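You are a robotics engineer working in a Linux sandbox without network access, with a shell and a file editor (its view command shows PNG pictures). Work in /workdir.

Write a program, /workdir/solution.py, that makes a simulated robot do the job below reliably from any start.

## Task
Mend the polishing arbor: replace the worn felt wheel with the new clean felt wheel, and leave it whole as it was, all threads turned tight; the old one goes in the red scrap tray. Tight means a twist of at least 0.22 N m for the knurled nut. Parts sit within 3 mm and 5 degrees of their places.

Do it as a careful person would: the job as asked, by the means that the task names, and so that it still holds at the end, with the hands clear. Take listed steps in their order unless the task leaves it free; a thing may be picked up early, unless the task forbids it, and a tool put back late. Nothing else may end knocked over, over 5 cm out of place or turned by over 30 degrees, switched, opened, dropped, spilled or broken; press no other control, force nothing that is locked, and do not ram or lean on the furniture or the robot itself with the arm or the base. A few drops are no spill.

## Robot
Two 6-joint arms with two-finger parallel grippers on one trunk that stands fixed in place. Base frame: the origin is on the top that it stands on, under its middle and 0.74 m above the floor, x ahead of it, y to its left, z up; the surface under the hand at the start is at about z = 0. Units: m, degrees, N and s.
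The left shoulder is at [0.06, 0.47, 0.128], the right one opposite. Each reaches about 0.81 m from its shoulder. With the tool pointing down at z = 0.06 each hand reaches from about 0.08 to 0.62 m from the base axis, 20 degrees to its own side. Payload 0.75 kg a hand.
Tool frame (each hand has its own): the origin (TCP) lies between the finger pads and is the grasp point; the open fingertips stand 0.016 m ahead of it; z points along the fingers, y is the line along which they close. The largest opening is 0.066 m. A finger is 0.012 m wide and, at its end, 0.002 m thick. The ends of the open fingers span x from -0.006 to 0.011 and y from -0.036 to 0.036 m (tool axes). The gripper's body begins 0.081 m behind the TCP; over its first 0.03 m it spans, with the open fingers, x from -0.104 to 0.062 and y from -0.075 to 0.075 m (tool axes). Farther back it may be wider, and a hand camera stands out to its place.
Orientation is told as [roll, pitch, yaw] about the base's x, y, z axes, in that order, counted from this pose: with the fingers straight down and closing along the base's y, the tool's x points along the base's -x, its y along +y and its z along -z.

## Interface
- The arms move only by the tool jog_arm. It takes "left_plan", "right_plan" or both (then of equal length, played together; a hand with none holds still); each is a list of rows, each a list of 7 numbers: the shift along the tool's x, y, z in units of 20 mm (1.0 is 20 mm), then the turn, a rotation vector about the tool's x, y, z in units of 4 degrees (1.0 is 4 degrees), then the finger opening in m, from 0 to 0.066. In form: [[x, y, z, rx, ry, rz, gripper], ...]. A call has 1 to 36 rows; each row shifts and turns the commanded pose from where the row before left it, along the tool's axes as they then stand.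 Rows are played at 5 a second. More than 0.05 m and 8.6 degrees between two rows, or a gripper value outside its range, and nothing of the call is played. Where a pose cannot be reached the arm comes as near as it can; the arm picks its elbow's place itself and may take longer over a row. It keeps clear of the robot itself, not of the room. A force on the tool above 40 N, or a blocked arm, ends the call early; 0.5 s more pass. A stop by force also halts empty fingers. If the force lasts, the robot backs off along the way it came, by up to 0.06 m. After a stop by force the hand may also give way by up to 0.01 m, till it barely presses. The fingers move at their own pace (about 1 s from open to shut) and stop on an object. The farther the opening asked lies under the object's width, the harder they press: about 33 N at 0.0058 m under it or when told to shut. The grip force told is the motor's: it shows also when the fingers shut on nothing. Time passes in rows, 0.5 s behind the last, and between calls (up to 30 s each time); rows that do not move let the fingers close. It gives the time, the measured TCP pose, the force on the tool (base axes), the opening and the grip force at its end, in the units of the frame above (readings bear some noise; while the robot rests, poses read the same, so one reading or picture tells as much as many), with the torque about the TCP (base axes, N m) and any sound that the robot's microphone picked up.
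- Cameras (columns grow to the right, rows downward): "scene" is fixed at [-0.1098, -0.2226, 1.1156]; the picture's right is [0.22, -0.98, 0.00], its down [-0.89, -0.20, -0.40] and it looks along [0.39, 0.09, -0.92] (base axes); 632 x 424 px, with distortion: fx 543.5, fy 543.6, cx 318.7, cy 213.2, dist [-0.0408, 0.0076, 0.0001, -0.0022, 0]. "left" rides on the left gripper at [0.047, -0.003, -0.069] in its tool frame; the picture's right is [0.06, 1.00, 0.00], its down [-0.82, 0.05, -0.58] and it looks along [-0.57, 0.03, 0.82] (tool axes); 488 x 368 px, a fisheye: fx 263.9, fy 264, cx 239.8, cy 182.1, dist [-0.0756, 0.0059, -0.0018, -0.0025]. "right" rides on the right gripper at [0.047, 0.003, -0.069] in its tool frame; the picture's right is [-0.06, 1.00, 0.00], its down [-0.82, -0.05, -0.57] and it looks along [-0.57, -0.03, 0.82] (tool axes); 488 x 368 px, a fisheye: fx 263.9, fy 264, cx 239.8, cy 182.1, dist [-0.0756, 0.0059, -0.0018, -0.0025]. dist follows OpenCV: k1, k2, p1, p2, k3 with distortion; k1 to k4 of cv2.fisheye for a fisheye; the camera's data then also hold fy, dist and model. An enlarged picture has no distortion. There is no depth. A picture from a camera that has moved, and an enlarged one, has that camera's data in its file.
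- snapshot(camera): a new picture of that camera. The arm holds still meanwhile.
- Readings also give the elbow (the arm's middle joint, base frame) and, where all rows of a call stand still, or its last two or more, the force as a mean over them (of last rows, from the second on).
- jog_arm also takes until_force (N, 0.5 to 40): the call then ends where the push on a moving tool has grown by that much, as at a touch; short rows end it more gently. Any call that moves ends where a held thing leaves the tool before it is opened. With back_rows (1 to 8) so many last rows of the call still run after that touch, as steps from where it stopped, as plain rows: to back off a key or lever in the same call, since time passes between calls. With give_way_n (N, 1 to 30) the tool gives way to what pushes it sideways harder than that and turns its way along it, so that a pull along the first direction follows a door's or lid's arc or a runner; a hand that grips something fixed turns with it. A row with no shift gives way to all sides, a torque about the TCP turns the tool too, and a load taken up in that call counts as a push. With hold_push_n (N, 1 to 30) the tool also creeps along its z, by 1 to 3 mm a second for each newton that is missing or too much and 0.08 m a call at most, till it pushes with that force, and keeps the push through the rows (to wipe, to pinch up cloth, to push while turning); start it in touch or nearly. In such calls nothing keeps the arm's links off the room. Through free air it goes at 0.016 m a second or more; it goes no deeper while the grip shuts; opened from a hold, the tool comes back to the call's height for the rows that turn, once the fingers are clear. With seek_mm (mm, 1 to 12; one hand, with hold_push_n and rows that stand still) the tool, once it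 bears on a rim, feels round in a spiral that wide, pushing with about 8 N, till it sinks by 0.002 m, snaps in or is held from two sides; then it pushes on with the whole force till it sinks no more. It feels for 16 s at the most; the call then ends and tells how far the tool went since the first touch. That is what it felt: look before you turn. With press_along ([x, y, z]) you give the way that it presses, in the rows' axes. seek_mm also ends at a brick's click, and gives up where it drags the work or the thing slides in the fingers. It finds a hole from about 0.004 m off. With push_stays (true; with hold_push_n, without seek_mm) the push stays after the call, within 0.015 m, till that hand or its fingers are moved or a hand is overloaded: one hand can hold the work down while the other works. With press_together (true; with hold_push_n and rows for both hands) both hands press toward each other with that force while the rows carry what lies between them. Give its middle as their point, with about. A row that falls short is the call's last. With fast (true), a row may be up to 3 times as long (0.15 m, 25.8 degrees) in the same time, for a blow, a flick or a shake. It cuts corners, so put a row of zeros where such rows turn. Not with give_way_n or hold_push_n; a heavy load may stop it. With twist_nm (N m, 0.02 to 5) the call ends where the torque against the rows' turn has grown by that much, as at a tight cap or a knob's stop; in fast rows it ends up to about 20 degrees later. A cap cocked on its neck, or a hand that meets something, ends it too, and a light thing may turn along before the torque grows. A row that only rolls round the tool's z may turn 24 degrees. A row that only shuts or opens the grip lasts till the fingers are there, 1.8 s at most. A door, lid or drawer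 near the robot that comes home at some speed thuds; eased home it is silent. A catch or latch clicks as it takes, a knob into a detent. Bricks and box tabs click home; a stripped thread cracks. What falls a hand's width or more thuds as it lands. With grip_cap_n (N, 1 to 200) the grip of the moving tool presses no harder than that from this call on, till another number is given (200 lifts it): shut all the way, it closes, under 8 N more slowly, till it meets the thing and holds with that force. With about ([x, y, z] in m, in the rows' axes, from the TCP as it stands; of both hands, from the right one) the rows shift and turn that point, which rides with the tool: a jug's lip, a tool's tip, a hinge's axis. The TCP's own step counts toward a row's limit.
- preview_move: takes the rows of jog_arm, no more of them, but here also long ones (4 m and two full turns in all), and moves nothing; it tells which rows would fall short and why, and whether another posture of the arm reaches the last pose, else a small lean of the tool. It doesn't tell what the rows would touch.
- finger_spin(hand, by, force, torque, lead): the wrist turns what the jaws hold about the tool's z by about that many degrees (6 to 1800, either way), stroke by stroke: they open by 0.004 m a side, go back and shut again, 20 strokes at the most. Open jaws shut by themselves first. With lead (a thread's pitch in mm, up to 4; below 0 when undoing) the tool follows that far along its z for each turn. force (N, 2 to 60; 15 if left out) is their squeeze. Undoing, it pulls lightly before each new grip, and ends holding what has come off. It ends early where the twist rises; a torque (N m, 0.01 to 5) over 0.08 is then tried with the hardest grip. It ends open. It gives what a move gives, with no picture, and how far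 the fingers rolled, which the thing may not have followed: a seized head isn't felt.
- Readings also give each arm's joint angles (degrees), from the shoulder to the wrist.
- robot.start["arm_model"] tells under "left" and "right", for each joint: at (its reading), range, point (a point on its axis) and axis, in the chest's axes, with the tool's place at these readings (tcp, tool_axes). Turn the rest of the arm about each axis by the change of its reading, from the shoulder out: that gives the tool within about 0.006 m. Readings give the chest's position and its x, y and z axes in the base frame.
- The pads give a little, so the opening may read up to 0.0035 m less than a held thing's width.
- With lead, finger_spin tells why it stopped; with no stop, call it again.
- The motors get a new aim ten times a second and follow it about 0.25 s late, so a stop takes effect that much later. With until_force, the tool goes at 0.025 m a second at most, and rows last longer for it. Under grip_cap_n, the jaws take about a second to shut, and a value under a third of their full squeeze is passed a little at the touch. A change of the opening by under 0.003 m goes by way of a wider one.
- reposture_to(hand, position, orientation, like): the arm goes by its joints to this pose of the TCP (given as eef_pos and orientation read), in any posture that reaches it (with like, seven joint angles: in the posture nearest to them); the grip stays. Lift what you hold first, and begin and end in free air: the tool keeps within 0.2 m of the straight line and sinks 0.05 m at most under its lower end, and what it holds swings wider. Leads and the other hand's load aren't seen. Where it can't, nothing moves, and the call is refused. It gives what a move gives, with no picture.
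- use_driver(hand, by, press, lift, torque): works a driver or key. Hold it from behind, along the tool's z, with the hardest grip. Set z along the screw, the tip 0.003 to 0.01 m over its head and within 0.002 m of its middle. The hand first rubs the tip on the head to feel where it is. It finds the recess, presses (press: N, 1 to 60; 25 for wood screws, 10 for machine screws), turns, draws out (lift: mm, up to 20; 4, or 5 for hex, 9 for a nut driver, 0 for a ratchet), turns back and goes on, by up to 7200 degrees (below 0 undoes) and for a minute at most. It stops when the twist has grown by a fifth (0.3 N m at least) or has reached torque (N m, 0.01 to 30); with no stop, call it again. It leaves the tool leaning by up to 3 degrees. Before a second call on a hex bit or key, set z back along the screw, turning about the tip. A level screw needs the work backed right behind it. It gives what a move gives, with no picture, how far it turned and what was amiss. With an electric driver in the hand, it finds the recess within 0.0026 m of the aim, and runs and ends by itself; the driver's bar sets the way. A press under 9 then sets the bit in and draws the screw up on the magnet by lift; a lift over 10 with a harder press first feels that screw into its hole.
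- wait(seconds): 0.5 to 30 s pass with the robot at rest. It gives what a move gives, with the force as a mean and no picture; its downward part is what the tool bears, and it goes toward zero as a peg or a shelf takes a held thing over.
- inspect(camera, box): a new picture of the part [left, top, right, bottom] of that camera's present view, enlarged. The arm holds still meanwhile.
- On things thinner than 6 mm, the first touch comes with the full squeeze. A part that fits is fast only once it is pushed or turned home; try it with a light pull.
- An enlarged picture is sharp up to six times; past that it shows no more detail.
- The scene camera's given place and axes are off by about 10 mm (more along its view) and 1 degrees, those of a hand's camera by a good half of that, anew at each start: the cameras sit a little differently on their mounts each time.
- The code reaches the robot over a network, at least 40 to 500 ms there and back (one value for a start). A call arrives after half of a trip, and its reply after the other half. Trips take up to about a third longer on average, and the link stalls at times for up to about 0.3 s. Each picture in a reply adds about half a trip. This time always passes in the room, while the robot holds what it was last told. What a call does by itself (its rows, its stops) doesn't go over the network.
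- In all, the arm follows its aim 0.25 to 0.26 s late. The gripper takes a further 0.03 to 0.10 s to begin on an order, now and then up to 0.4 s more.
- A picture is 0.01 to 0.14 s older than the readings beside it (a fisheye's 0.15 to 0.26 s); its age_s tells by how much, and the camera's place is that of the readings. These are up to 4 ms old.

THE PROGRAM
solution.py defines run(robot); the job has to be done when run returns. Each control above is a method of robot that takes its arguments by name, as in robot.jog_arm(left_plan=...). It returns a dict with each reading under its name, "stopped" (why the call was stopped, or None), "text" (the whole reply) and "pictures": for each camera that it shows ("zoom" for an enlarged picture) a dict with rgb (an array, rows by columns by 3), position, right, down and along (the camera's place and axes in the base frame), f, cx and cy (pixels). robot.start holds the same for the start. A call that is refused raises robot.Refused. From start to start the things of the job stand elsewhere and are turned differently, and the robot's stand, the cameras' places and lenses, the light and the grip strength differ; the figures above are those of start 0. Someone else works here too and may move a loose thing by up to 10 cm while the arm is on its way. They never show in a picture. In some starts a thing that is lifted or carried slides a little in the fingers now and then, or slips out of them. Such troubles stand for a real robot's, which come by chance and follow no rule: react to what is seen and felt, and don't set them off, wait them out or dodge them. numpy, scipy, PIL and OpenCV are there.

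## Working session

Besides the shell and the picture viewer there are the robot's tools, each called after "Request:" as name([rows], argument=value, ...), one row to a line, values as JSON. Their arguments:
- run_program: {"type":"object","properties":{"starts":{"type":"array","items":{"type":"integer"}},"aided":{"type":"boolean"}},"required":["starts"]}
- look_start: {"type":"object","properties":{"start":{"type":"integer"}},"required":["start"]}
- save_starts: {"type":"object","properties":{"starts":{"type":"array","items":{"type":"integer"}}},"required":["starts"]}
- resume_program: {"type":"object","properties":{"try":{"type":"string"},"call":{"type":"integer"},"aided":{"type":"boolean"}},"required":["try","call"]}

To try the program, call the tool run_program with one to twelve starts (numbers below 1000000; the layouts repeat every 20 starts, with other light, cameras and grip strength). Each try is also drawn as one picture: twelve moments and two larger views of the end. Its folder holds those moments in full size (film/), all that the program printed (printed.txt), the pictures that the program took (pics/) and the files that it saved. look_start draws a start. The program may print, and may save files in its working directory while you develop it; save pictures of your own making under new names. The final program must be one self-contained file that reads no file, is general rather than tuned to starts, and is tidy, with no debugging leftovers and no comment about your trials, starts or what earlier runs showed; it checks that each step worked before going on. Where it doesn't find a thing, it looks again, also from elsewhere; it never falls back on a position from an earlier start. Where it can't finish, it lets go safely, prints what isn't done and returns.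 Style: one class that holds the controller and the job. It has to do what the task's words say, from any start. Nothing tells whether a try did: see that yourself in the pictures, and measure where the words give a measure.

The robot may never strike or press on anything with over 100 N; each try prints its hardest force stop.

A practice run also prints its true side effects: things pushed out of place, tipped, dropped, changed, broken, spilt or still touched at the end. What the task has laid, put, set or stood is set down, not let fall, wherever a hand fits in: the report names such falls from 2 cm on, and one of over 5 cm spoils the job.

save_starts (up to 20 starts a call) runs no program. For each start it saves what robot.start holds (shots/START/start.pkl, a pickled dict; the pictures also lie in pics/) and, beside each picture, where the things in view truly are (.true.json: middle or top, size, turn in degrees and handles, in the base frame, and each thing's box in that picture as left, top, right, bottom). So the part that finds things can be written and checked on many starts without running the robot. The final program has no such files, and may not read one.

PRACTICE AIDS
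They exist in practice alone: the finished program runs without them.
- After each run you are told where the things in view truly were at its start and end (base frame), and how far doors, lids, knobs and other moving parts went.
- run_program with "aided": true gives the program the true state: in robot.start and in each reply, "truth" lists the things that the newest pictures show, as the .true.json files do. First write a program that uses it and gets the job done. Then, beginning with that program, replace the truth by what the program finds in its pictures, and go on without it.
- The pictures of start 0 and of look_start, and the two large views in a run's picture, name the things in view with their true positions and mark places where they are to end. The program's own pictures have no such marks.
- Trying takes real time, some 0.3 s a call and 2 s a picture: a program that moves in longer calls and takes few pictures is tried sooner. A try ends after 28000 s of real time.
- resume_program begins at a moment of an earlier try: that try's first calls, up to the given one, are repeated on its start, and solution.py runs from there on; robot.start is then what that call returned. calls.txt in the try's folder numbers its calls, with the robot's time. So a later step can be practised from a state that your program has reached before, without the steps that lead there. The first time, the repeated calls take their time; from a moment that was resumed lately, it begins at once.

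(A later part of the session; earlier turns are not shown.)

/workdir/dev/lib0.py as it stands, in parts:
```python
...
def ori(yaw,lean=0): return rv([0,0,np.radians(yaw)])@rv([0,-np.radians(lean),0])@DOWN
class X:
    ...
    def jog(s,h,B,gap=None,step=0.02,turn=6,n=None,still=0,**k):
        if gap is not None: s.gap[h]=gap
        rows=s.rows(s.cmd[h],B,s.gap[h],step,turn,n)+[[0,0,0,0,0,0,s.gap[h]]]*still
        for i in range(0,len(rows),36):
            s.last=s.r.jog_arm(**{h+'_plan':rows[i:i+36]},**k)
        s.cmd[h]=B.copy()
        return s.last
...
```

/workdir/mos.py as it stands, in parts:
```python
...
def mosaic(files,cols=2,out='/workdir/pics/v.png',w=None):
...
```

View /workdir/pics/v.png

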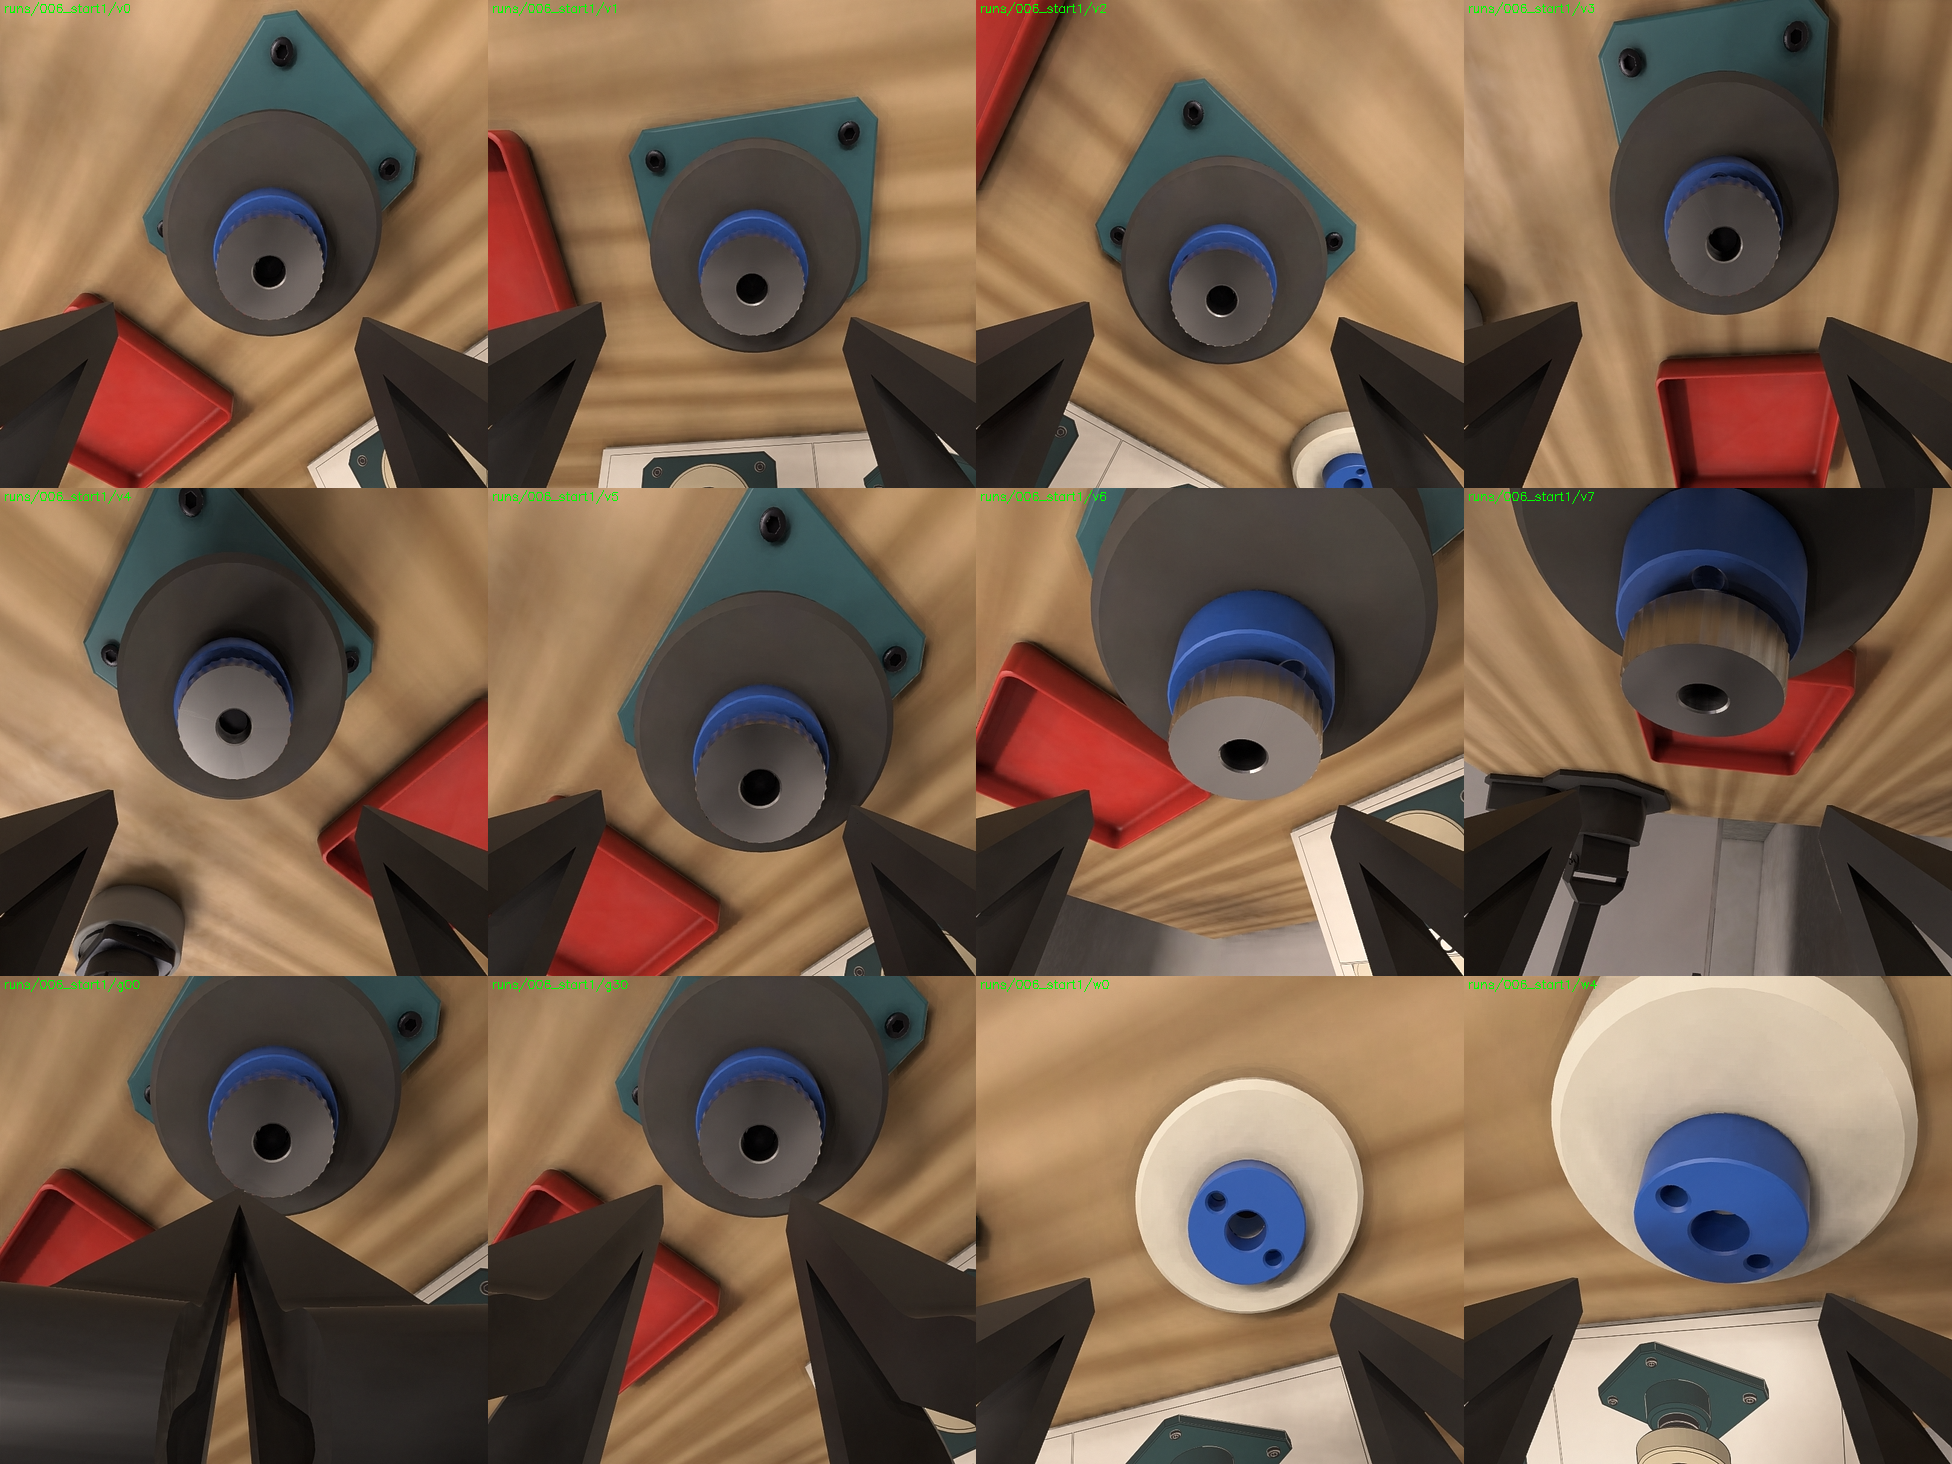

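```bash
cd /workdir; grep -m1 "'stopped'" runs/005_start1/printed.txt | cut -c180-; head -5 runs/006_start1/printed.txt | cut -c1-300
cat > dev/vis0.py <<'E'
import numpy as np, cv2, pickle
from scipy.spatial.transform import Rotation as Rot
from scipy.optimize import least_squares
np.set_printoptions(precision=4,suppress=True,linewidth=160)
def pose(p,R=np.eye(3)):
    T=np.eye(4);T[:3,:3]=R;T[:3,3]=p;return T
def rv(v): return Rot.from_rotvec(v).as_matrix()
def lg(R): return Rot.from_matrix(R).as_rotvec()
def ap(T,P): return P@T[:3,:3].T+T[:3,3]
inv=np.linalg.inv
def camT(p):
    U,_,V=np.linalg.svd(np.column_stack([p['right'],p['down'],p['along']]))
    return pose(p['position'],U@V)
def proj(p,P): return P[:,:2]/P[:,2:]*p['f']+[p['cx'],p['cy']]
def ring(r,z,c=(0,0),n=72):
    a=np.arange(n)*2*np.pi/n
    return np.column_stack([c[0]+r*np.cos(a),c[1]+r*np.sin(a),np.full(n,z)])
def hull_samples(p,T,P,step=5):
    uv=proj(p,ap(T,P))
    idx=cv2.convexHull(uv.astype(np.float32),returnPoints=False)[:,0]
    a,b=idx,np.roll(idx,-1)
    L=np.linalg.norm(uv[b]-uv[a],axis=1);c=np.r_[0,np.cumsum(L)]
    n=int(np.clip(c[-1]/step,16,160))
    s=(np.arange(n)+.5)*c[-1]/n
    k=np.searchsorted(c,s)-1;t=(s-c[k])/L[k]
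    d=(uv[b]-uv[a])[k]/L[k,None]
    nrm=np.column_stack([d[:,1],-d[:,0]])
    return a[k],b[k],t,nrm,uv[idx]
def search(img,uv,nrm,ch,rng):
    s=np.arange(-rng-1,rng+1.01,0.5)
    q=(uv[:,None]+nrm[:,None]*s[None,:,None]).astype(np.float32)
    v=cv2.remap(img,q[...,0],q[...,1],cv2.INTER_LINEAR)
    g=v[:,:-2]-v[:,2:]
    g=np.linalg.norm(g,axis=2) if ch is None else g@np.array(ch,float)
    s=s[1:-1]
    k=np.argmax((g*np.exp(-0.5*(s/rng)**2))[:,1:-1],axis=1)+1
    i=np.arange(len(k));a,b,c=g[i,k-1],g[i,k],g[i,k+1]
    off=s[k]+0.5*np.clip(0.5*(a-c)/np.minimum(a-2*b+c,-1e-6),-1,1)
    ok=(b>3)&(b>=a)&(b>=c)
    return off,ok
E
cat > dev/ba.py <<'E'
from vis0 import *
import sys
L=pickle.load(open('/workdir/runs/006_start1/log.pkl','rb'))
S=dict(px=60,py=75,pc=8,ph=12,sx=46,sy=61,sr=5,sz=17,fh=26,fc=3,hr=24,hc=1,nr=21,nz=134,hole=6,bore=8.5,pr=16.5,pinr=3.6)
keys=[k for k in S if k not in('nz',)]
def plate(S,z,i=0):
    x,y,c=S['px']-i,S['py']-i,S['pc']
    return np.array([[sx*a,sy*b,z] for sx in(1,-1) for sy in(1,-1) for a,b in((x,y-c),(x-c,y))])
def wheel(S,z): return [np.vstack([ring(S['hr'],z+S['fh']),ring(S['hr'],z+44-S['hc']),ring(S['hr']-S['hc'],z+44)]),np.vstack([ring(50-S['fc'],z),ring(50,z+S['fc']),ring(50,z+S['fh']-S['fc']),ring(50-S['fc'],z+S['fh'])])]
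def model(S,kind):
    if kind=='v':
        h,f=wheel(S,73)
        m=[(ring(S['hole'],134),(-.6,-.6,-.6),0,1),(np.vstack([ring(S['nr'],134),ring(S['nr'],121)]),None,1,0.3),(h,(-1,0,1),1,1),(f,None,1,1)]
        m+=[(np.vstack([ring(S['sr'],S['sz']-1,(a*S['sx'],b*S['sy']),24),ring(S['sr'],S['ph'],(a*S['sx'],b*S['sy']),24)]),(0,-1,-1),0,1) for a in(1,-1) for b in(1,-1)]
        m+=[(np.vstack([plate(S,0),plate(S,S['ph']-1),plate(S,S['ph'],1)]),(-1,1,0),0,1)]
    else:
        h,f=wheel(S,0)
        m=[(ring(S['bore'],44),(0,0,-1),0,1)]+[(ring(S['pinr'],44,(a*S['pr'],0),24),(0,0,-1),0,1) for a in(1,-1)]+[(h,(-1,0,1),1,1),(f,(0,0,1),0,1)]
    return [(P/1000,ch,occ,w) for P,ch,occ,w in m]
V=[l for l in L if l['tag'][0] in 'vw']
Ts=[]
for l in V:
    p=l['pic'];l['img']=cv2.GaussianBlur(p['rgb'].astype(np.float32),(0,0),0.8)
    W=pose([0.255,0.07,0]) if l['tag'][0]=='v' else pose([0.343,0.282,0],rv([0,0,np.radians(26)]))
    T=inv(camT(p))@W
    im=l['img']
    if l['tag'][0]=='v':
        hole={'v0':(270,271),'v1':(264,288),'v2':(245,299),'v3':(260,243),'v4':(234,237),'v5':(271,299),'v6':(268,268),'v7':(240,209),'v8':(270,271)}[l['tag']];c=ap(T,np.array([[0,0,.134]]))[0]
    else:
        m=(im[...,2]-im[...,0])>50;ys,xs=np.nonzero(m[:380]);hole=(xs.mean(),ys.mean());c=ap(T,np.array([[0,0,.036]]))[0]
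    T[:3,3]+=np.array([(hole[0]-p['cx'])/p['f'],(hole[1]-p['cy'])/p['f'],1])*c[2]-c
    Ts.append(T)
def upd(T,d):
    return T@pose([0,0,.08])@pose(d[:3]/1000,rv(d[3:]/100))@pose([0,0,-.08])
def obs(l,T,rng):
    p=l['pic'];mask=np.zeros(p['rgb'].shape[:2],np.uint8);out=[]
    cv2.fillPoly(mask,[np.array([[0,335],[112,297],[124,335],[75,488],[0,488]]),np.array([[488,360],[360,310],[348,350],[400,488],[488,488]])],1)
    for j,(P,ch,occ,w) in enumerate(model(S,l['tag'][0])):
        a,b,t,n,h=hull_samples(p,T,P)
        uv=proj(p,ap(T,P[a]*(1-t[:,None])+P[b]*t[:,None]))
        r=min(rng,0.25*np.ptp(h,axis=0).min())
        off,ok=search(l['img'],uv,n,ch,r)
        ok&=(uv>3).all(1)&(uv<484).all(1)
        i=np.clip(uv,0,487).astype(int);ok&=mask[i[:,1],i[:,0]]==0
        out.append((a[ok],b[ok],t[ok],n[ok],(uv+n*off[:,None])[ok],w))
        if occ: cv2.fillConvexPoly(mask,h.astype(np.int32),1);cv2.polylines(mask,[h.astype(np.int32)],True,1,5)
    return out
def res(l,T,M,O):
    return np.concatenate([w*((proj(l['pic'],ap(T,P[a]*(1-t[:,None])+P[b]*t[:,None]))-e)*n).sum(1) for (P,*_),(a,b,t,n,e,w) in zip(M,O)])
for it,rng in enumerate([25,20,15,15,12,10,8,6,5,4,3,3,2,2]):
    O=[obs(l,T,rng) for l,T in zip(V,Ts)]
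    ks=[] if it<2 else ['px','py','sx','sy','hr','pr'] if it<6 else keys
    def f(x):
        S2=dict(S);S2.update({k:S[k]+v for k,v in zip(ks,x)})
        M={k:model(S2,k) for k in 'vw'}
        return np.concatenate([res(l,upd(T,x[len(ks)+6*i:][:6]),M[l['tag'][0]],O[i]) for i,(l,T) in enumerate(zip(V,Ts))]+[x*0.1])
    r=least_squares(f,np.zeros(len(ks)+6*len(V)),loss='cauchy',f_scale=rng/5,max_nfev=8)
    for k,v in zip(ks,r.x): S[k]+=v
    Ts=[upd(T,r.x[len(ks)+6*i:][:6]) for i,T in enumerate(Ts)]
    print(it,np.median(abs(r.fun)).round(3))
print({k:round(float(v),2) for k,v in S.items()})
ims=[]
for l,T in zip(V,Ts):
    im=cv2.resize(l['pic']['rgb'][...,::-1],None,fx=1,fy=1)
    for P,*_ in model(S,l['tag'][0]):
        h=hull_samples(l['pic'],T,P)[4];cv2.polylines(im,[(h*16).astype(np.int32)],True,(0,255,0),1,cv2.LINE_AA,4)
    ims.append(im)
    W=pose([0.255,0.07,0]) if l['tag'][0]=='v' else pose([0.343,0.282,0],rv([0,0,np.radians(26)]))
    C=W@inv(T);Cr=camT(l['pic'])
    print(l['tag'],'cam err mm',((C-Cr)[:3,3]*1e3).round(1),'deg',np.degrees(lg(C[:3,:3]@Cr[:3,:3].T)).round(2))
pickle.dump((S,[(l['tag'],T) for l,T in zip(V,Ts)]),open('ba.pkl','wb'))
sys.path.append('..');from mos import mosaic
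mosaic([ims[i] for i in(0,3,6,7,9,13)],3)
E
cd dev; time python3 ba.py
```

```text
les', 'left_elbow', 'right_eef_pos', 'right_orientation', 'right_contact_force', 'right_mean force', 'right_wrist_torque', 'right_finger_gap', 'right_grip_force', 'right_joint angles', 'right_elbow', "left joints allow a turn about the tool's z of", 'chest position', 'chest axes', 'truth', 'pictures'] []
 t 3.4 p [ 0.251  -0.2993  0.28  ] err mm [1.  0.7 0. ] deg [ 0.4 -0.1 -0.2] F [4.0, 4.1, 2.2] M [0.06, -0.26, -0.02] gap 0.0659 0.0 None q [41.6, -18.9, 0.0, 99.5, 0.3, 99.1, 41.8]
every row is in reach
v0 t 6.9 p [0.2545 0.0723 0.2001] err mm [-0.5  2.3  0.1] deg [ 0.2 -0.1  0.4] F [-1.7, 3.7, 0.0] M [0.25, 0.16, 0.01] gap 0.066 0.0 None q [64.0, 16.7, 0.0, 73.0, -0.2, 90.4, 4.4]
v1 t 10.8 p [0.2552 0.0702 0.201 ] err mm [0.2 0.2 1. ] deg [ 0.1 -0.1 -0.4] F [-3.9, 8.0, -4.0] M [-0.21, -0.14, -0.01] gap 0.066 0.0 None q [64.1, 17.1, 0.0, 72.3, -0.1, 90.7, 48.6]
v2 t 14.7 p [0.2554 0.0696 0.2007] err mm [ 0.4 -0.4  0.7] deg [-0.1 -0.2 -0.4] F [0.0, -0.3, 1.9] M [0.29, 0.13, -0.02] gap 0.066 0.1 None q [64.1, 17.1, 0.0, 72.3, -0.1, 90.5, 93.6]
0 1.117
1 0.795
2 0.587
3 0.551
4 0.482
5 0.425
6 0.184
7 0.163
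8 0.147
9 0.133
10 0.118
11 0.114
12 0.105
13 0.1
{'px': 59.89, 'py': 74.83, 'pc': 11.96, 'ph': 12.05, 'sx': 43.04, 'sy': 58.02, 'sr': 5.91, 'sz': 16.86, 'fh': 28.96, 'fc': 3.39, 'hr': 23.88, 'hc': -0.13, 'nr': 20.92, 'nz': 134.0, 'hole': 6.35, 'bore': 8.29, 'pr': 16.5, 'pinr': 3.57}
v0 cam err mm [-9.2  2.5 11.7] deg [-3.98  1.67  4.67]
v1 cam err mm [-9.4 -1.5 14.5] deg [-3.56  1.65  4.67]
v2 cam err mm [-6.2 -5.  16.8] deg [-3.23  1.88  4.7 ]
v3 cam err mm [-5.9  5.8  9.7] deg [-4.27  2.07  4.64]
v4 cam err mm [-1.3  5.7  9.6] deg [-4.2   2.52  4.63]
v5 cam err mm [-9.5  2.2 11.5] deg [-4.03  1.7   5.  ]
v6 cam err mm [-11.2   4.9  10. ] deg [-4.86  3.13  5.12]
v7 cam err mm [ 3.2 10.7  8.1] deg [-3.36  3.59  3.81]
v8 cam err mm [-9.3  2.8 11.5] deg [-4.03  1.7   4.67]
w0 cam err mm [-9.1 -1.4 10.5] deg [-4.13 -0.23  5.85]
w1 cam err mm [-4.3 -5.5 14.3] deg [-3.78  0.1   5.94]
w2 cam err mm [-7.6  3.9  8. ] deg [-4.32 -0.06  6.01]
w3 cam err mm [-9.4 -1.5 10.3] deg [-3.92 -0.49  6.29]
w4 cam err mm [-12.4  -0.4   8.9] deg [-5.35  0.29  7.23]
real	1m23.893s
user	1m36.898s
sys	0m0.810s
```

View /workdir/pics/v.png

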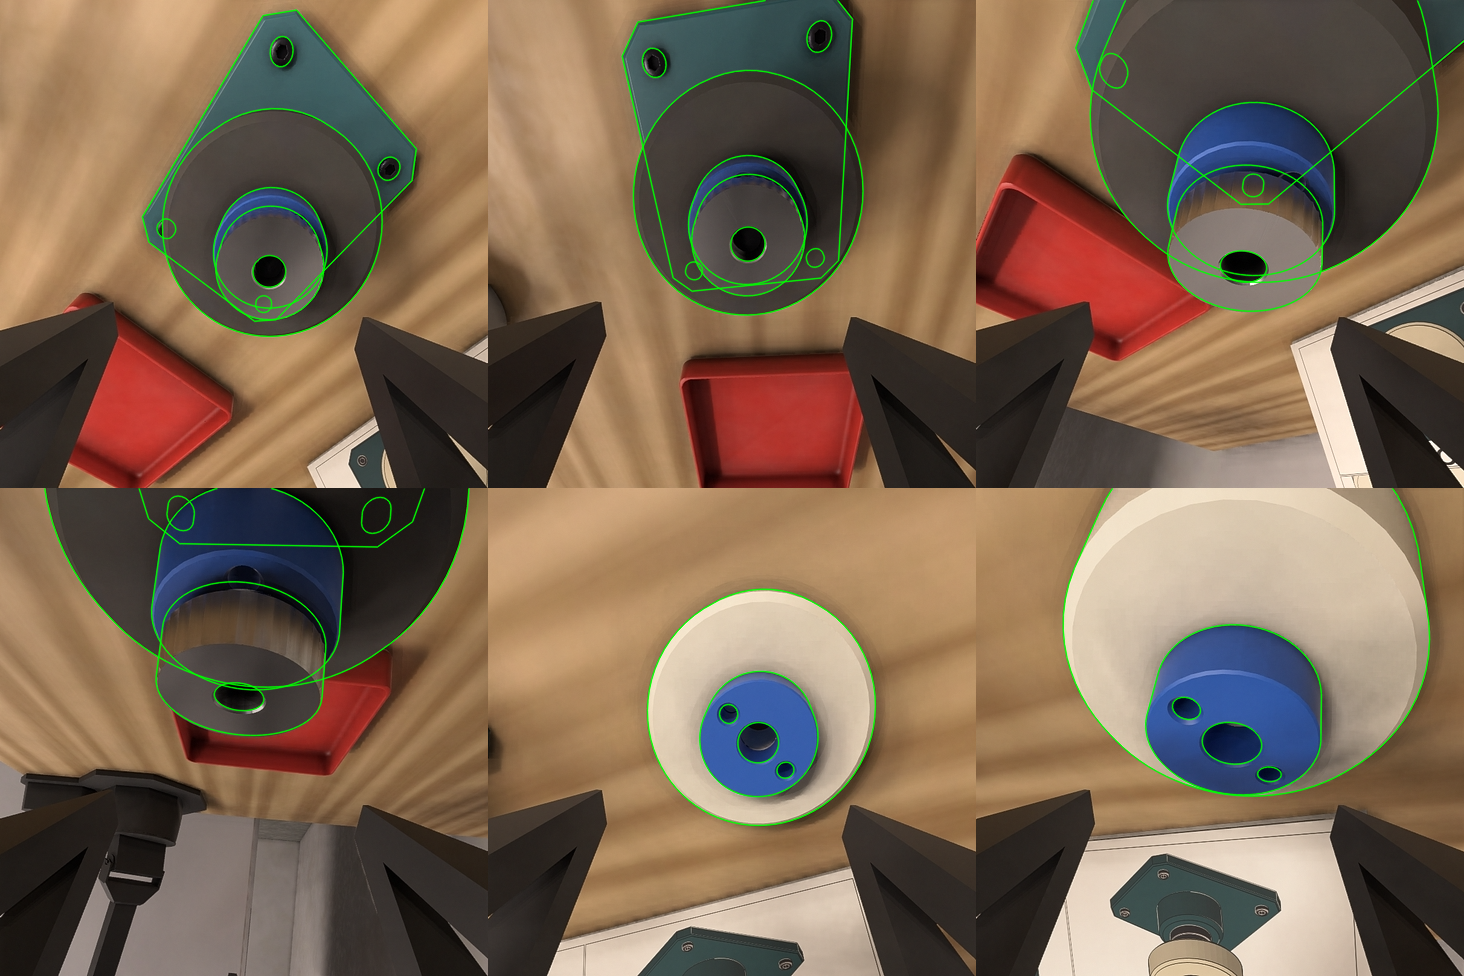

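```bash
cd /workdir/dev; cat > he.py <<'E'
from vis0 import *
L={l['tag']:l for l in pickle.load(open('/workdir/runs/006_start1/log.pkl','rb'))}
S,Ts=pickle.load(open('ba.pkl','rb'));Ts=dict(Ts)
DOWN=np.diag([-1.,1.,-1.])
def tool(l,h='left'): return pose(l['last'][h+'_eef_pos'],Rot.from_euler('xyz',l['last'][h+'_orientation'],degrees=True).as_matrix()@DOWN)
Xs=[inv(tool(l))@camT(l['pic']) for l in L.values()]
X0=pose(np.mean([x[:3,3] for x in Xs],0),Rot.from_matrix([x[:3,:3] for x in Xs]).mean().as_matrix());print(X0)
def D(d): return pose(d[:3]/1000,rv(np.radians(d[3:])))
groups=[['v0','v1','v2','v3','v4','v8'],['w0','w1','w2']]
def f(x):
    X=D(np.r_[x[0],x[1],0,x[2],x[3],0])@X0;r=[]
    for gi,g in enumerate(groups):
        Ws=[camT(L[t]['pic'])@inv(X0)@X@Ts[t]@pose([0,0,[.134,.044][gi]]) for t in g]
        pm=np.mean([w[:3,3] for w in Ws],0);Rm=Rot.from_matrix([w[:3,:3] for w in Ws]).mean().as_matrix()
        for w in Ws: r+=[*(w[:3,3]-pm)*1e3,*np.degrees(lg(w[:3,:3]@Rm.T))*2]
    return np.array(r)
r=least_squares(f,np.zeros(4));print(r.x);print(r.fun.reshape(-1,6).round(2))
X=D(np.r_[r.x[0],r.x[1],0,r.x[2],r.x[3],0])@X0
# fingers
G=[L[t] for t in('v0','v1','v2','v3','w0','w1','g48','g30','g10')]
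def pts(x,s,gap):
    xb,xd,th,xa,ya,xe,ye,zd=x[2:]
    P=np.array([[xa,ya,-10],[xb,th,16],[xb,0,16],[xd,0,zd],[xe,ye,-10]])/1000
    P[:,1]=s*(P[:,1]+gap/2);return P
x=np.array([0,0,6,-6,2,12,14,-6,2,16.])
def Xf(x): return inv(D(np.r_[0,0,x[0],0,0,x[1]])@X)
for l in G: l['img']=cv2.GaussianBlur(l['pic']['rgb'].astype(np.float32),(0,0),0.8)
tt=np.linspace(.1,.9,12)[:,None]
for rng in (25,20,15,10,6,4,3,2):
    O=[]
    for l in G:
        for s in(1,-1):
            uv=proj(l['pic'],ap(Xf(x),pts(x,s,l['last']['left_finger_gap'])))
            for k in range(4):
                d=uv[k+1]-uv[k];n=np.array([d[1],-d[0]])/np.linalg.norm(d)*-s
                q=uv[k]+d*tt;off,ok=search(l['img'],q,np.tile(n,(12,1)),(-.6,-.6,-.3),rng)
                ok&=(q>3).all(1)&(q<484).all(1)
                O.append((l,s,k,n,q+n*off[:,None],ok))
    def g(y):
        r=[]
        for l,s,k,n,e,ok in O:
            uv=proj(l['pic'],ap(Xf(y),pts(y,s,l['last']['left_finger_gap'])))
            d=uv[k+1]-uv[k];n=np.array([d[1],-d[0]])/np.linalg.norm(d)
            r.append(((e-uv[k])@n)[ok])
        return np.concatenate(r+[(y-x)*.3])
    rr=least_squares(g,x,loss='cauchy',f_scale=rng/5);x=rr.x;print(x.round(2),np.median(abs(rr.fun)))
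print(inv(Xf(x)));pickle.dump(inv(Xf(x)),open('X1.pkl','wb'))
ims=[]
for l in (G[1],G[7]):
    im=cv2.resize(l['pic']['rgb'][...,::-1],None,fx=2,fy=2,interpolation=cv2.INTER_CUBIC)
    for s in(1,-1):
        uv=proj(l['pic'],ap(Xf(x),pts(x,s,l['last']['left_finger_gap'])))*2+.5
        cv2.polylines(im,[(uv*16).astype(np.int32)],False,(0,255,0),1,cv2.LINE_AA,4)
    ims.append(im)
cv2.imwrite('../pics/v.png',np.hstack([ims[0][500:],ims[1][350:826]]))
E
python3 he.py
```

```text
[[ 0.0607 -0.8169 -0.5735  0.0473]
 [ 0.9982  0.0499  0.0346 -0.0027]
 [ 0.0003 -0.5746  0.8184 -0.0675]
 [ 0.      0.      0.      1.    ]]
[ 4.4683  1.0792 -0.2451 -0.453 ]
[[-0.25  0.13 -0.17  0.    0.09 -0.  ]
 [ 0.12 -0.16  0.05 -0.07  0.06 -0.01]
 [ 0.06  0.09  0.06 -0.11  0.09 -0.08]
 [ 0.07 -0.06 -0.06  0.08 -0.08  0.04]
 [ 0.02 -0.06  0.19  0.02 -0.2   0.04]
 [-0.02  0.05 -0.06  0.09  0.04  0.01]
 [ 0.11  0.05 -0.14  0.1  -0.01  0.17]
 [-0.07 -0.04 -0.1   0.29 -0.16 -0.02]
 [-0.03 -0.01  0.24 -0.39  0.16 -0.15]]
[-21.82   0.44   1.61   0.39  14.21   9.64   8.94  -7.17   1.77  10.24] 1.1232519628480961
[-12.36  -0.24   6.73  30.06   4.01  14.09  10.88  -8.02   0.48 118.47] 1.120032750237025
[-12.04  -0.3    7.66  23.21   2.61  13.74  11.39  -7.18   0.71 121.39] 0.48254187555756206
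[-11.02  -0.31   8.25  21.63   1.86  13.84  12.17  -8.1    1.   125.26] 0.19972054028440014
[-10.56  -0.32   8.48  21.39   1.7   13.9   12.47  -7.65   0.8  127.23] 0.14728075419392345
[-10.28  -0.33   8.62  21.51   1.59  13.91  12.68  -7.18   0.58 129.53] 0.11659388099218827
[ -9.78  -0.32   8.85  21.26   1.48  13.89  13.19  -6.77   0.37 130.41] 0.11853142658856373
[-10.17  -0.33   8.68  21.54   1.61  13.96  12.7   -6.69   0.37 130.9 ] 0.11353152517963877
[[ 0.0665 -0.8121 -0.5798  0.0523]
 [ 0.9978  0.0521  0.0414 -0.0022]
 [-0.0034 -0.5812  0.8137 -0.0773]
 [ 0.      0.      0.      1.    ]]
```

View /workdir/pics/v.png

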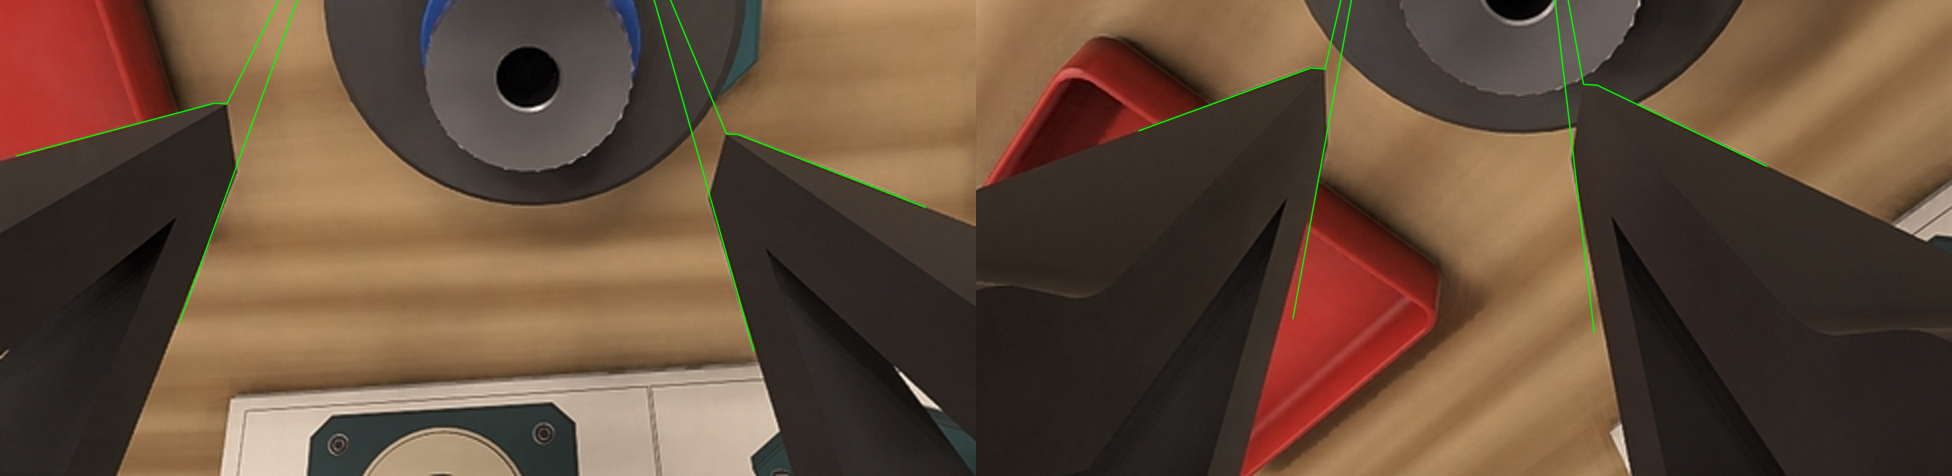

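```bash
cd /workdir/dev; python3 - <<'E'
s=open('he.py').read()
s=s.replace("xb,xd,th,xa,ya,xe,ye,zd=x[2:]","xb,xd,th,xa,ya,xe,ye,y0=x[2:]").replace("[xb,0,16],[xd,0,zd]","[xb,y0,16],[xd,y0,16]")
s=s.replace("x=np.array([0,0,6,-6,2,12,14,-6,2,16.])","x=np.array([-8,-.3,7,-3,2,14,12,-7,2,0.])").replace("(25,20,15,10,6,4,3,2)","(10,8,6,6,4,3,2,2,2)").replace("(y-x)*.3","(y-x)*1")
open('he.py','w').write(s)
E
python3 he.py | tail -9
```

```text
[ -9.87  -0.32   8.82  -1.21   1.51  13.91  13.09 -10.68   2.52  -0.12] 0.11174844084932589
[ -9.86  -0.32   8.82  -1.23   1.5   13.9   13.13 -10.66   2.51  -0.12] 0.10271526070955463
[ -9.87  -0.32   8.81  -1.23   1.52  13.9   13.13 -10.7    2.53  -0.12] 0.09884623475170198
[ -9.87  -0.31   8.81  -1.22   1.52  13.91  13.11 -10.69   2.53  -0.12] 0.09380178199754592
[ -9.85  -0.32   8.82  -1.22   1.51  13.88  13.21 -10.71   2.53  -0.13] 0.09245119529750158
[[ 0.0662 -0.8121 -0.5798  0.0523]
 [ 0.9978  0.0519  0.0413 -0.0022]
 [-0.0034 -0.5812  0.8137 -0.077 ]
 [ 0.      0.      0.      1.    ]]
```

View /workdir/pics/v.png

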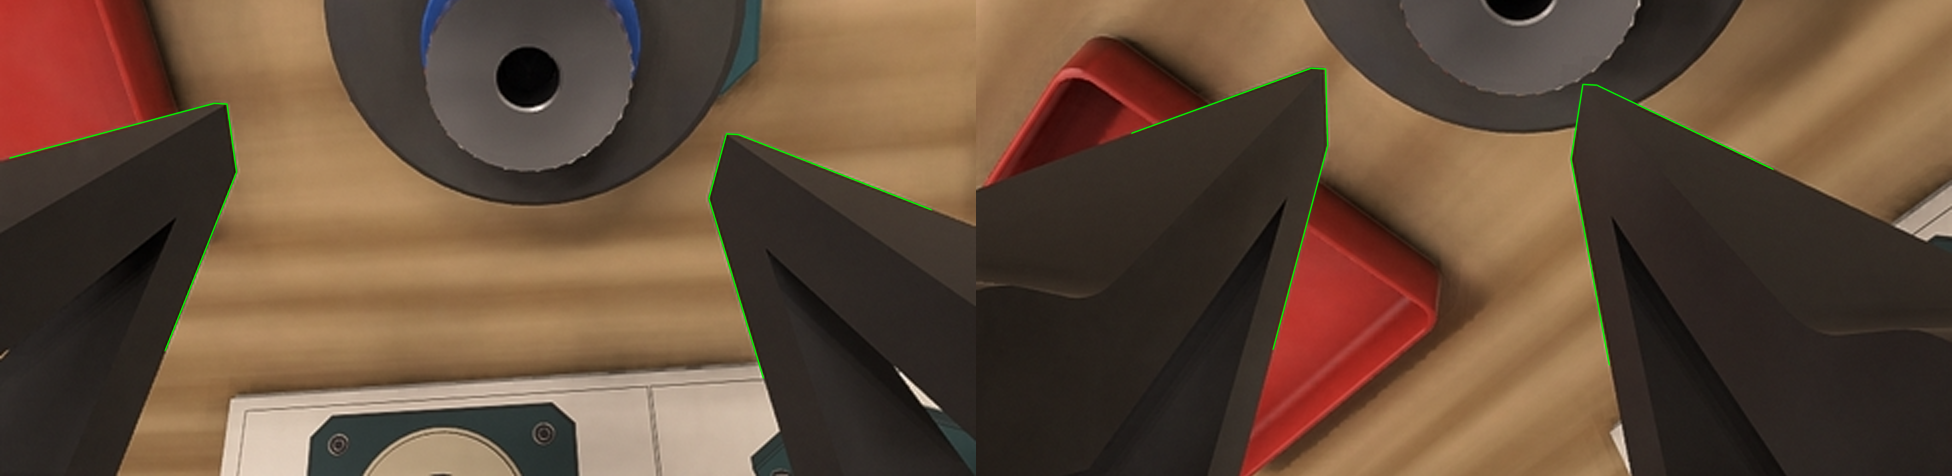

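```bash
cd /workdir; cat > dev/e3.py <<'E'
def chain(m,q):
    T=np.eye(4);A=[];P=[]
    for j,a in zip((0,1,3,4,5,6),q):
        ax=np.array(m['axis'][j]);p=np.array(m['point'][j])+[0,0,.128]
        A.append(T[:3,:3]@ax);P.append(T[:3,:3]@p+T[:3,3])
        R=rv(ax*(a-np.radians(m['at'][j])));T=T@pose(p-R@p,R)
    T=T@pose(np.array(m['tcp'])+[0,0,.128],Rot.from_matrix(np.array(m['tool_axes']).T).as_matrix())
    return T,np.array([np.r_[np.cross(a,T[:3,3]-p),a] for a,p in zip(A,P)]).T
def tw(A,B): return np.r_[A[:3,3]-B[:3,3],lg(A[:3,:3]@B[:3,:3].T)]
def run(robot):
    x=X(robot)
    x.jog('right',pose([0.25,-0.4,0.28],ori(0)))
    for h,sg in(('left',1),('right',-1)):
      m=robot.start['arm_model'][h]
      for p,lean in(([0.28,0.05*sg,0.18],0),([0.25,0.25*sg,0.10],0)):
        B=pose(p,ori(-50*sg,lean));x.jog(h,pose(np.r_[p[:2],0.2],B[:3,:3]));x.jog(h,B)
        q=np.radians(np.delete(x.last[h+'_joint angles'],2));T,J=chain(m,q)
        print(h,p,'fk err',(tw(T,x.T(h))*1e3).round(1))
        prev=x.T(h)
        for a in [1.2,1.4,1.5,1.6,0,-1.2,-1.4,-1.5,-1.6,1.2]:
            t=J@np.radians(np.array([1,1,1,1,-1,1])*a*np.array([.6,1,1,1,1,1]))
            x.jog(h,pose(B[:3,3]+t[:3],rv(t[3:])@B[:3,:3]),n=2)
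            print(a,'lag',np.degrees(np.linalg.solve(J,tw(x.cmd[h],x.T(h)))).round(2),'moved',np.degrees(np.linalg.solve(J,tw(x.T(h),prev))).round(2));prev=x.T(h)
      x.jog(h,pose([0.25,0.4*sg,0.28],ori(0)))
E
cat dev/lib0.py dev/e3.py > solution.py
```

```text
(no output)
```

Request:
run_program(starts=[1,2], aided=true)

```text
start 1: the program ran to its end; ended at 81 s after 51 calls; force stops 0; side effects: none; picture: runs/007_start1/film.png
truly, at the start (base frame, m): clean felt wheel middle [0.343, 0.282, 0.022], turned 26.0 degrees; knurled nut middle [0.255, 0.07, 0.126], turned -90.0 degrees; worn felt wheel middle [0.255, 0.07, 0.095], turned -90.0 degrees; felt scrap top [0.26, -0.16, 0.004], turned -93.0 degrees; red scrap tray middle [0.26, -0.16, 0.015], turned -93.0 degrees; leaflet middle [0.549, 0.107, 0.133], turned -89.0 degrees
truly, at the end (base frame, m): clean felt wheel middle [0.343, 0.282, 0.022], turned 26.0 degrees; knurled nut middle [0.255, 0.07, 0.126], turned -90.0 degrees; worn felt wheel middle [0.255, 0.07, 0.095], turned -90.0 degrees; felt scrap top [0.26, -0.16, 0.004], turned -93.0 degrees; red scrap tray middle [0.26, -0.16, 0.015], turned -93.0 degrees
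 0.26 -0.01  0.   -0.16  0.  ]
0 lag [-0.16 -0.63 -0.3  -0.09  0.02 -0.12] moved [-0.67 -0.6  -0.99 -1.33  1.58 -1.2 ]
-1.2 lag [-0.12 -0.39 -0.55 -0.21  0.25 -0.24] moved [-0.77 -1.44 -0.95 -1.07  0.97 -1.11]
-1.4 lag [-0.07 -0.54 -0.25 -0.31  0.11 -0.22] moved [-0.17 -0.05 -0.5  -0.1   0.34 -0.22]
-1.5 lag [-0.08 -0.59 -0.29 -0.41  0.2   0.23] moved [-0.05 -0.05 -0.06  0.01  0.   -0.55]
-1.6 lag [ 0.09 -0.67 -0.03 -0.51 -0.08  0.36] moved [-0.23 -0.02 -0.36  0.    0.38 -0.23]
1.2 lag [-0.03  0.43  0.61  0.21 -0.54  0.17] moved [ 1.81  1.7   2.15  2.07 -2.32  3.  ]
right [0.28, -0.05, 0.18] fk err [-0.  -0.2  0.6  0.6 -0.6  0.9]
1.2 lag [-0.15  0.53  0.18  0.28 -0.02  0.01] moved [ 0.83  1.08  1.3   0.92 -1.46  0.64]
1.4 lag [-0.04  0.41  0.29  0.41 -0.1   0.2 ] moved [ 0.01  0.31  0.1   0.07 -0.12  0.01]
1.5 lag [ 0.01  0.46  0.33  0.29 -0.15  0.28] moved [ 0.01  0.05  0.06  0.22 -0.05  0.01]
1.6 lag [-0.04  0.32  0.32  0.21 -0.26  0.26] moved [0.12 0.25 0.1  0.18 0.02 0.12]
0 lag [-0.27 -1.01 -0.28 -0.12 -0.22 -0.17] moved [-0.73 -0.28 -0.99 -1.26  1.55 -1.19]
-1.2 lag [-0.28 -0.93 -0.42 -0.1   0.02 -0.26] moved [-0.72 -1.28 -1.06 -1.21  0.96 -1.14]
-1.4 lag [-0.2  -1.08 -0.36 -0.21 -0.12 -0.26] moved [-0.2  -0.05 -0.26 -0.1   0.34 -0.2 ]
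-1.5 lag [-0.03 -1.12 -0.03 -0.27 -0.3  -0.13] moved [-0.23 -0.06 -0.43 -0.04  0.29 -0.23]
-1.6 lag [-0.06 -1.14 -0.19 -0.35 -0.13 -0.1 ] moved [-0.04 -0.09  0.06 -0.02 -0.07 -0.14]
1.2 lag [-0.    0.41  0.59  0.03 -0.46  0.35] moved [ 1.63  1.26  2.    2.41 -2.46  2.38]
right [0.25, -0.25, 0.1] fk err [ 0.1  0.1  0.1  0.2  1.1 -0.5]
1.2 lag [ 0.14  0.75 -0.12 -0.12  0.27  0.29] moved [ 0.53  0.78  1.57  0.99 -1.46  1.09]
1.4 lag [ 0.09  0.57  0.06 -0.25  0.17  0.25] moved [ 0.17  0.38  0.02  0.33 -0.1   0.23]
1.5 lag [ 0.13  0.64  0.18 -0.15 -0.01  0.34] moved [ 0.02  0.03 -0.02  0.    0.08  0.02]
1.6 lag [ 0.08  0.66  0.19 -0.05  0.05  0.53] moved [ 0.11  0.08  0.09  0.   -0.16 -0.09]
0 lag [-0.18 -0.25 -0.57 -0.55  0.22  0.06] moved [-0.7  -0.69 -0.83 -1.1   1.42 -1.13]
-1.2 lag [-0.18 -0.58 -0.28 -0.66  0.06 -0.11] moved [-0.72 -0.88 -1.49 -1.08  1.36 -1.04]
-1.4 lag [-0.23 -0.44 -0.36 -0.31  0.21 -0.18] moved [-0.07 -0.34 -0.13 -0.54  0.05 -0.13]
-1.5 lag [-0.12 -0.34 -0.44 -0.41  0.09 -0.01] moved [-0.17 -0.2  -0.02  0.    0.22 -0.27]
-1.6 lag [-0.02 -0.43 -0.33 -0.51 -0.02  0.05] moved [-0.16 -0.01 -0.2   0.    0.21 -0.16]
1.2 lag [-0.07  0.68  0.32 -0.12 -0.4   0.28] moved [ 1.73  1.7   2.14  2.4  -2.41  2.57]

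start 2: the program crashed; ended at 0 s after 1 calls; force stops 0; side effects: none; picture: runs/007_start2/film.png
truly, at the start (base frame, m): clean felt wheel middle [0.218, 0.199, 0.022], turned -32.0 degrees; knurled nut middle [0.305, -0.03, 0.126], turned -90.0 degrees; worn felt wheel middle [0.305, -0.03, 0.095], turned -90.0 degrees; felt scrap top [0.31, -0.26, 0.004], turned -93.0 degrees; red scrap tray middle [0.31, -0.26, 0.015], turned -93.0 degrees; leaflet middle [0.578, -0.105, 0.133], turned -83.0 degrees
truly, at the end (base frame, m): clean felt wheel middle [0.218, 0.199, 0.022], turned -32.0 degrees; knurled nut middle [0.305, -0.03, 0.126], turned -90.0 degrees; worn felt wheel middle [0.305, -0.03, 0.095], turned -90.0 degrees; felt scrap top [0.31, -0.26, 0.004], turned -93.0 degrees; red scrap tray middle [0.31, -0.26, 0.015], turned -93.0 degrees; leaflet middle [0.578, -0.105, 0.133], turned -83.0 degrees
Traceback (most recent call last):
  File "solution.py", line 47, in run
    x.jog('right',pose([0.25,-0.4,0.28],ori(0)))
    ~~~~~^^^^^^^^^^^^^^^^^^^^^^^^^^^^^^^^^^^^^^^
  File "solution.py", line 23, in jog
    s.last=s.r.jog_arm(**{h+'_plan':rows[i:i+36]},**k)
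           ~~~~~~~~~~~^^^^^^^^^^^^^^^^^^^^^^^^^^^^^^^^
Refused: 0.0661 is not a number from 0 to 0.066
```

```bash
cd /workdir; ls runs; head -22 runs/007*/printed.txt; grep -E "^(1.6|-1.6|left|right)" runs/00[78]*/printed.txt | cut -d: -f2 | cut -c1-60
```

```text
003_start1
004_start16
005_start1
006_start1
007_start1
007_start2
==> runs/007_start1/printed.txt <==
left [0.28, 0.05, 0.18] fk err [-0.  -0.   0.  -0.2  0.4 -0.9]
1.2 lag [ 0.04  0.25  0.64  0.44 -0.35 -0.1 ] moved [ 0.63  0.94  1.41  1.   -1.55  1.16]
1.4 lag [ 0.1  -0.05  0.68  0.32 -0.42  0.03] moved [ 0.06  0.5   0.16  0.33 -0.12  0.07]
1.5 lag [ 0.07  0.04  0.73  0.42 -0.46  0.04] moved [ 0.09  0.02  0.05 -0.   -0.07  0.09]
1.6 lag [ 0.03  0.11  0.55  0.52 -0.27  0.04] moved [ 0.1   0.02  0.27 -0.   -0.29  0.1 ]
0 lag [-0.16 -1.43 -0.03  0.05 -0.19 -0.25] moved [-0.78 -0.05 -1.02 -1.12  1.53 -1.33]
-1.2 lag [-0.27 -1.48 -0.14 -0.09 -0.13 -0.34] moved [-0.61 -1.15 -1.09 -1.06  1.14 -1.15]
-1.4 lag [-0.19 -1.49  0.02 -0.01 -0.12 -0.24] moved [-0.2  -0.19 -0.35 -0.28  0.19 -0.31]
-1.5 lag [-0.24 -1.57  0.22  0.11 -0.28 -0.33] moved [-0.01 -0.02 -0.3  -0.22  0.26 -0.02]
-1.6 lag [-0.21 -1.56  0.17  0.03 -0.24 -0.35] moved [-0.08 -0.11 -0.05 -0.02  0.07 -0.08]
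1.2 lag [ 0.07 -0.11  0.85  0.4  -0.39  0.23] moved [ 1.4   1.35  2.12  2.42 -2.66  2.26]
left [0.25, 0.25, 0.1] fk err [-0.1  0.1  0.   0.8  0.3 -0.2]
1.2 lag [ 0.05  0.61  0.22  0.1  -0.04  0.1 ] moved [ 0.77  0.8   1.26  0.99 -1.35  1.24]
1.4 lag [ 0.07  0.42  0.29 -0.03 -0.12  0.04] moved [ 0.09  0.39  0.14  0.33 -0.12  0.25]
1.5 lag [ 0.18  0.53  0.21  0.07 -0.05  0.19] moved [-0.05 -0.01  0.18  0.   -0.17 -0.05]
1.6 lag [0.13 0.37 0.32 0.17 0.01 0.28] moved [ 0.1   0.26 -0.01  0.   -0.16  0.  ]
0 lag [-0.16 -0.63 -0.3  -0.09  0.02 -0.12] moved [-0.67 -0.6  -0.99 -1.33  1.58 -1.2 ]
-1.2 lag [-0.12 -0.39 -0.55 -0.21  0.25 -0.24] moved [-0.77 -1.44 -0.95 -1.07  0.97 -1.11]
-1.4 lag [-0.07 -0.54 -0.25 -0.31  0.11 -0.22] moved [-0.17 -0.05 -0.5  -0.1   0.34 -0.22]
-1.5 lag [-0.08 -0.59 -0.29 -0.41  0.2   0.23] moved [-0.05 -0.05 -0.06  0.01  0.   -0.55]
-1.6 lag [ 0.09 -0.67 -0.03 -0.51 -0.08  0.36] moved [-0.23 -0.02 -0.36  0.    0.38 -0.23]
1.2 lag [-0.03  0.43  0.61  0.21 -0.54  0.17] moved [ 1.81  1.7   2.15  2.07 -2.32  3.  ]

==> runs/007_start2/printed.txt <==
Traceback (most recent call last):
  File "solution.py", line 47, in run
    x.jog('right',pose([0.25,-0.4,0.28],ori(0)))
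    ~~~~~^^^^^^^^^^^^^^^^^^^^^^^^^^^^^^^^^^^^^^^
  File "solution.py", line 23, in jog
    s.last=s.r.jog_arm(**{h+'_plan':rows[i:i+36]},**k)
           ~~~~~~~~~~~^^^^^^^^^^^^^^^^^^^^^^^^^^^^^^^^
Refused: 0.0661 is not a number from 0 to 0.066
left [0.28, 0.05, 0.18] fk err [-0.  -0.   0.  -0.2  0.4 -0.
1.6 lag [ 0.03  0.11  0.55  0.52 -0.27  0.04] moved [ 0.1   
-1.6 lag [-0.21 -1.56  0.17  0.03 -0.24 -0.35] moved [-0.08 
left [0.25, 0.25, 0.1] fk err [-0.1  0.1  0.   0.8  0.3 -0.2
1.6 lag [0.13 0.37 0.32 0.17 0.01 0.28] moved [ 0.1   0.26 -
-1.6 lag [ 0.09 -0.67 -0.03 -0.51 -0.08  0.36] moved [-0.23 
right [0.28, -0.05, 0.18] fk err [-0.  -0.2  0.6  0.6 -0.6  
1.6 lag [-0.04  0.32  0.32  0.21 -0.26  0.26] moved [0.12 0.
-1.6 lag [-0.06 -1.14 -0.19 -0.35 -0.13 -0.1 ] moved [-0.04 
right [0.25, -0.25, 0.1] fk err [ 0.1  0.1  0.1  0.2  1.1 -0
1.6 lag [ 0.08  0.66  0.19 -0.05  0.05  0.53] moved [ 0.11  
-1.6 lag [-0.02 -0.43 -0.33 -0.51 -0.02  0.05] moved [-0.16 
```

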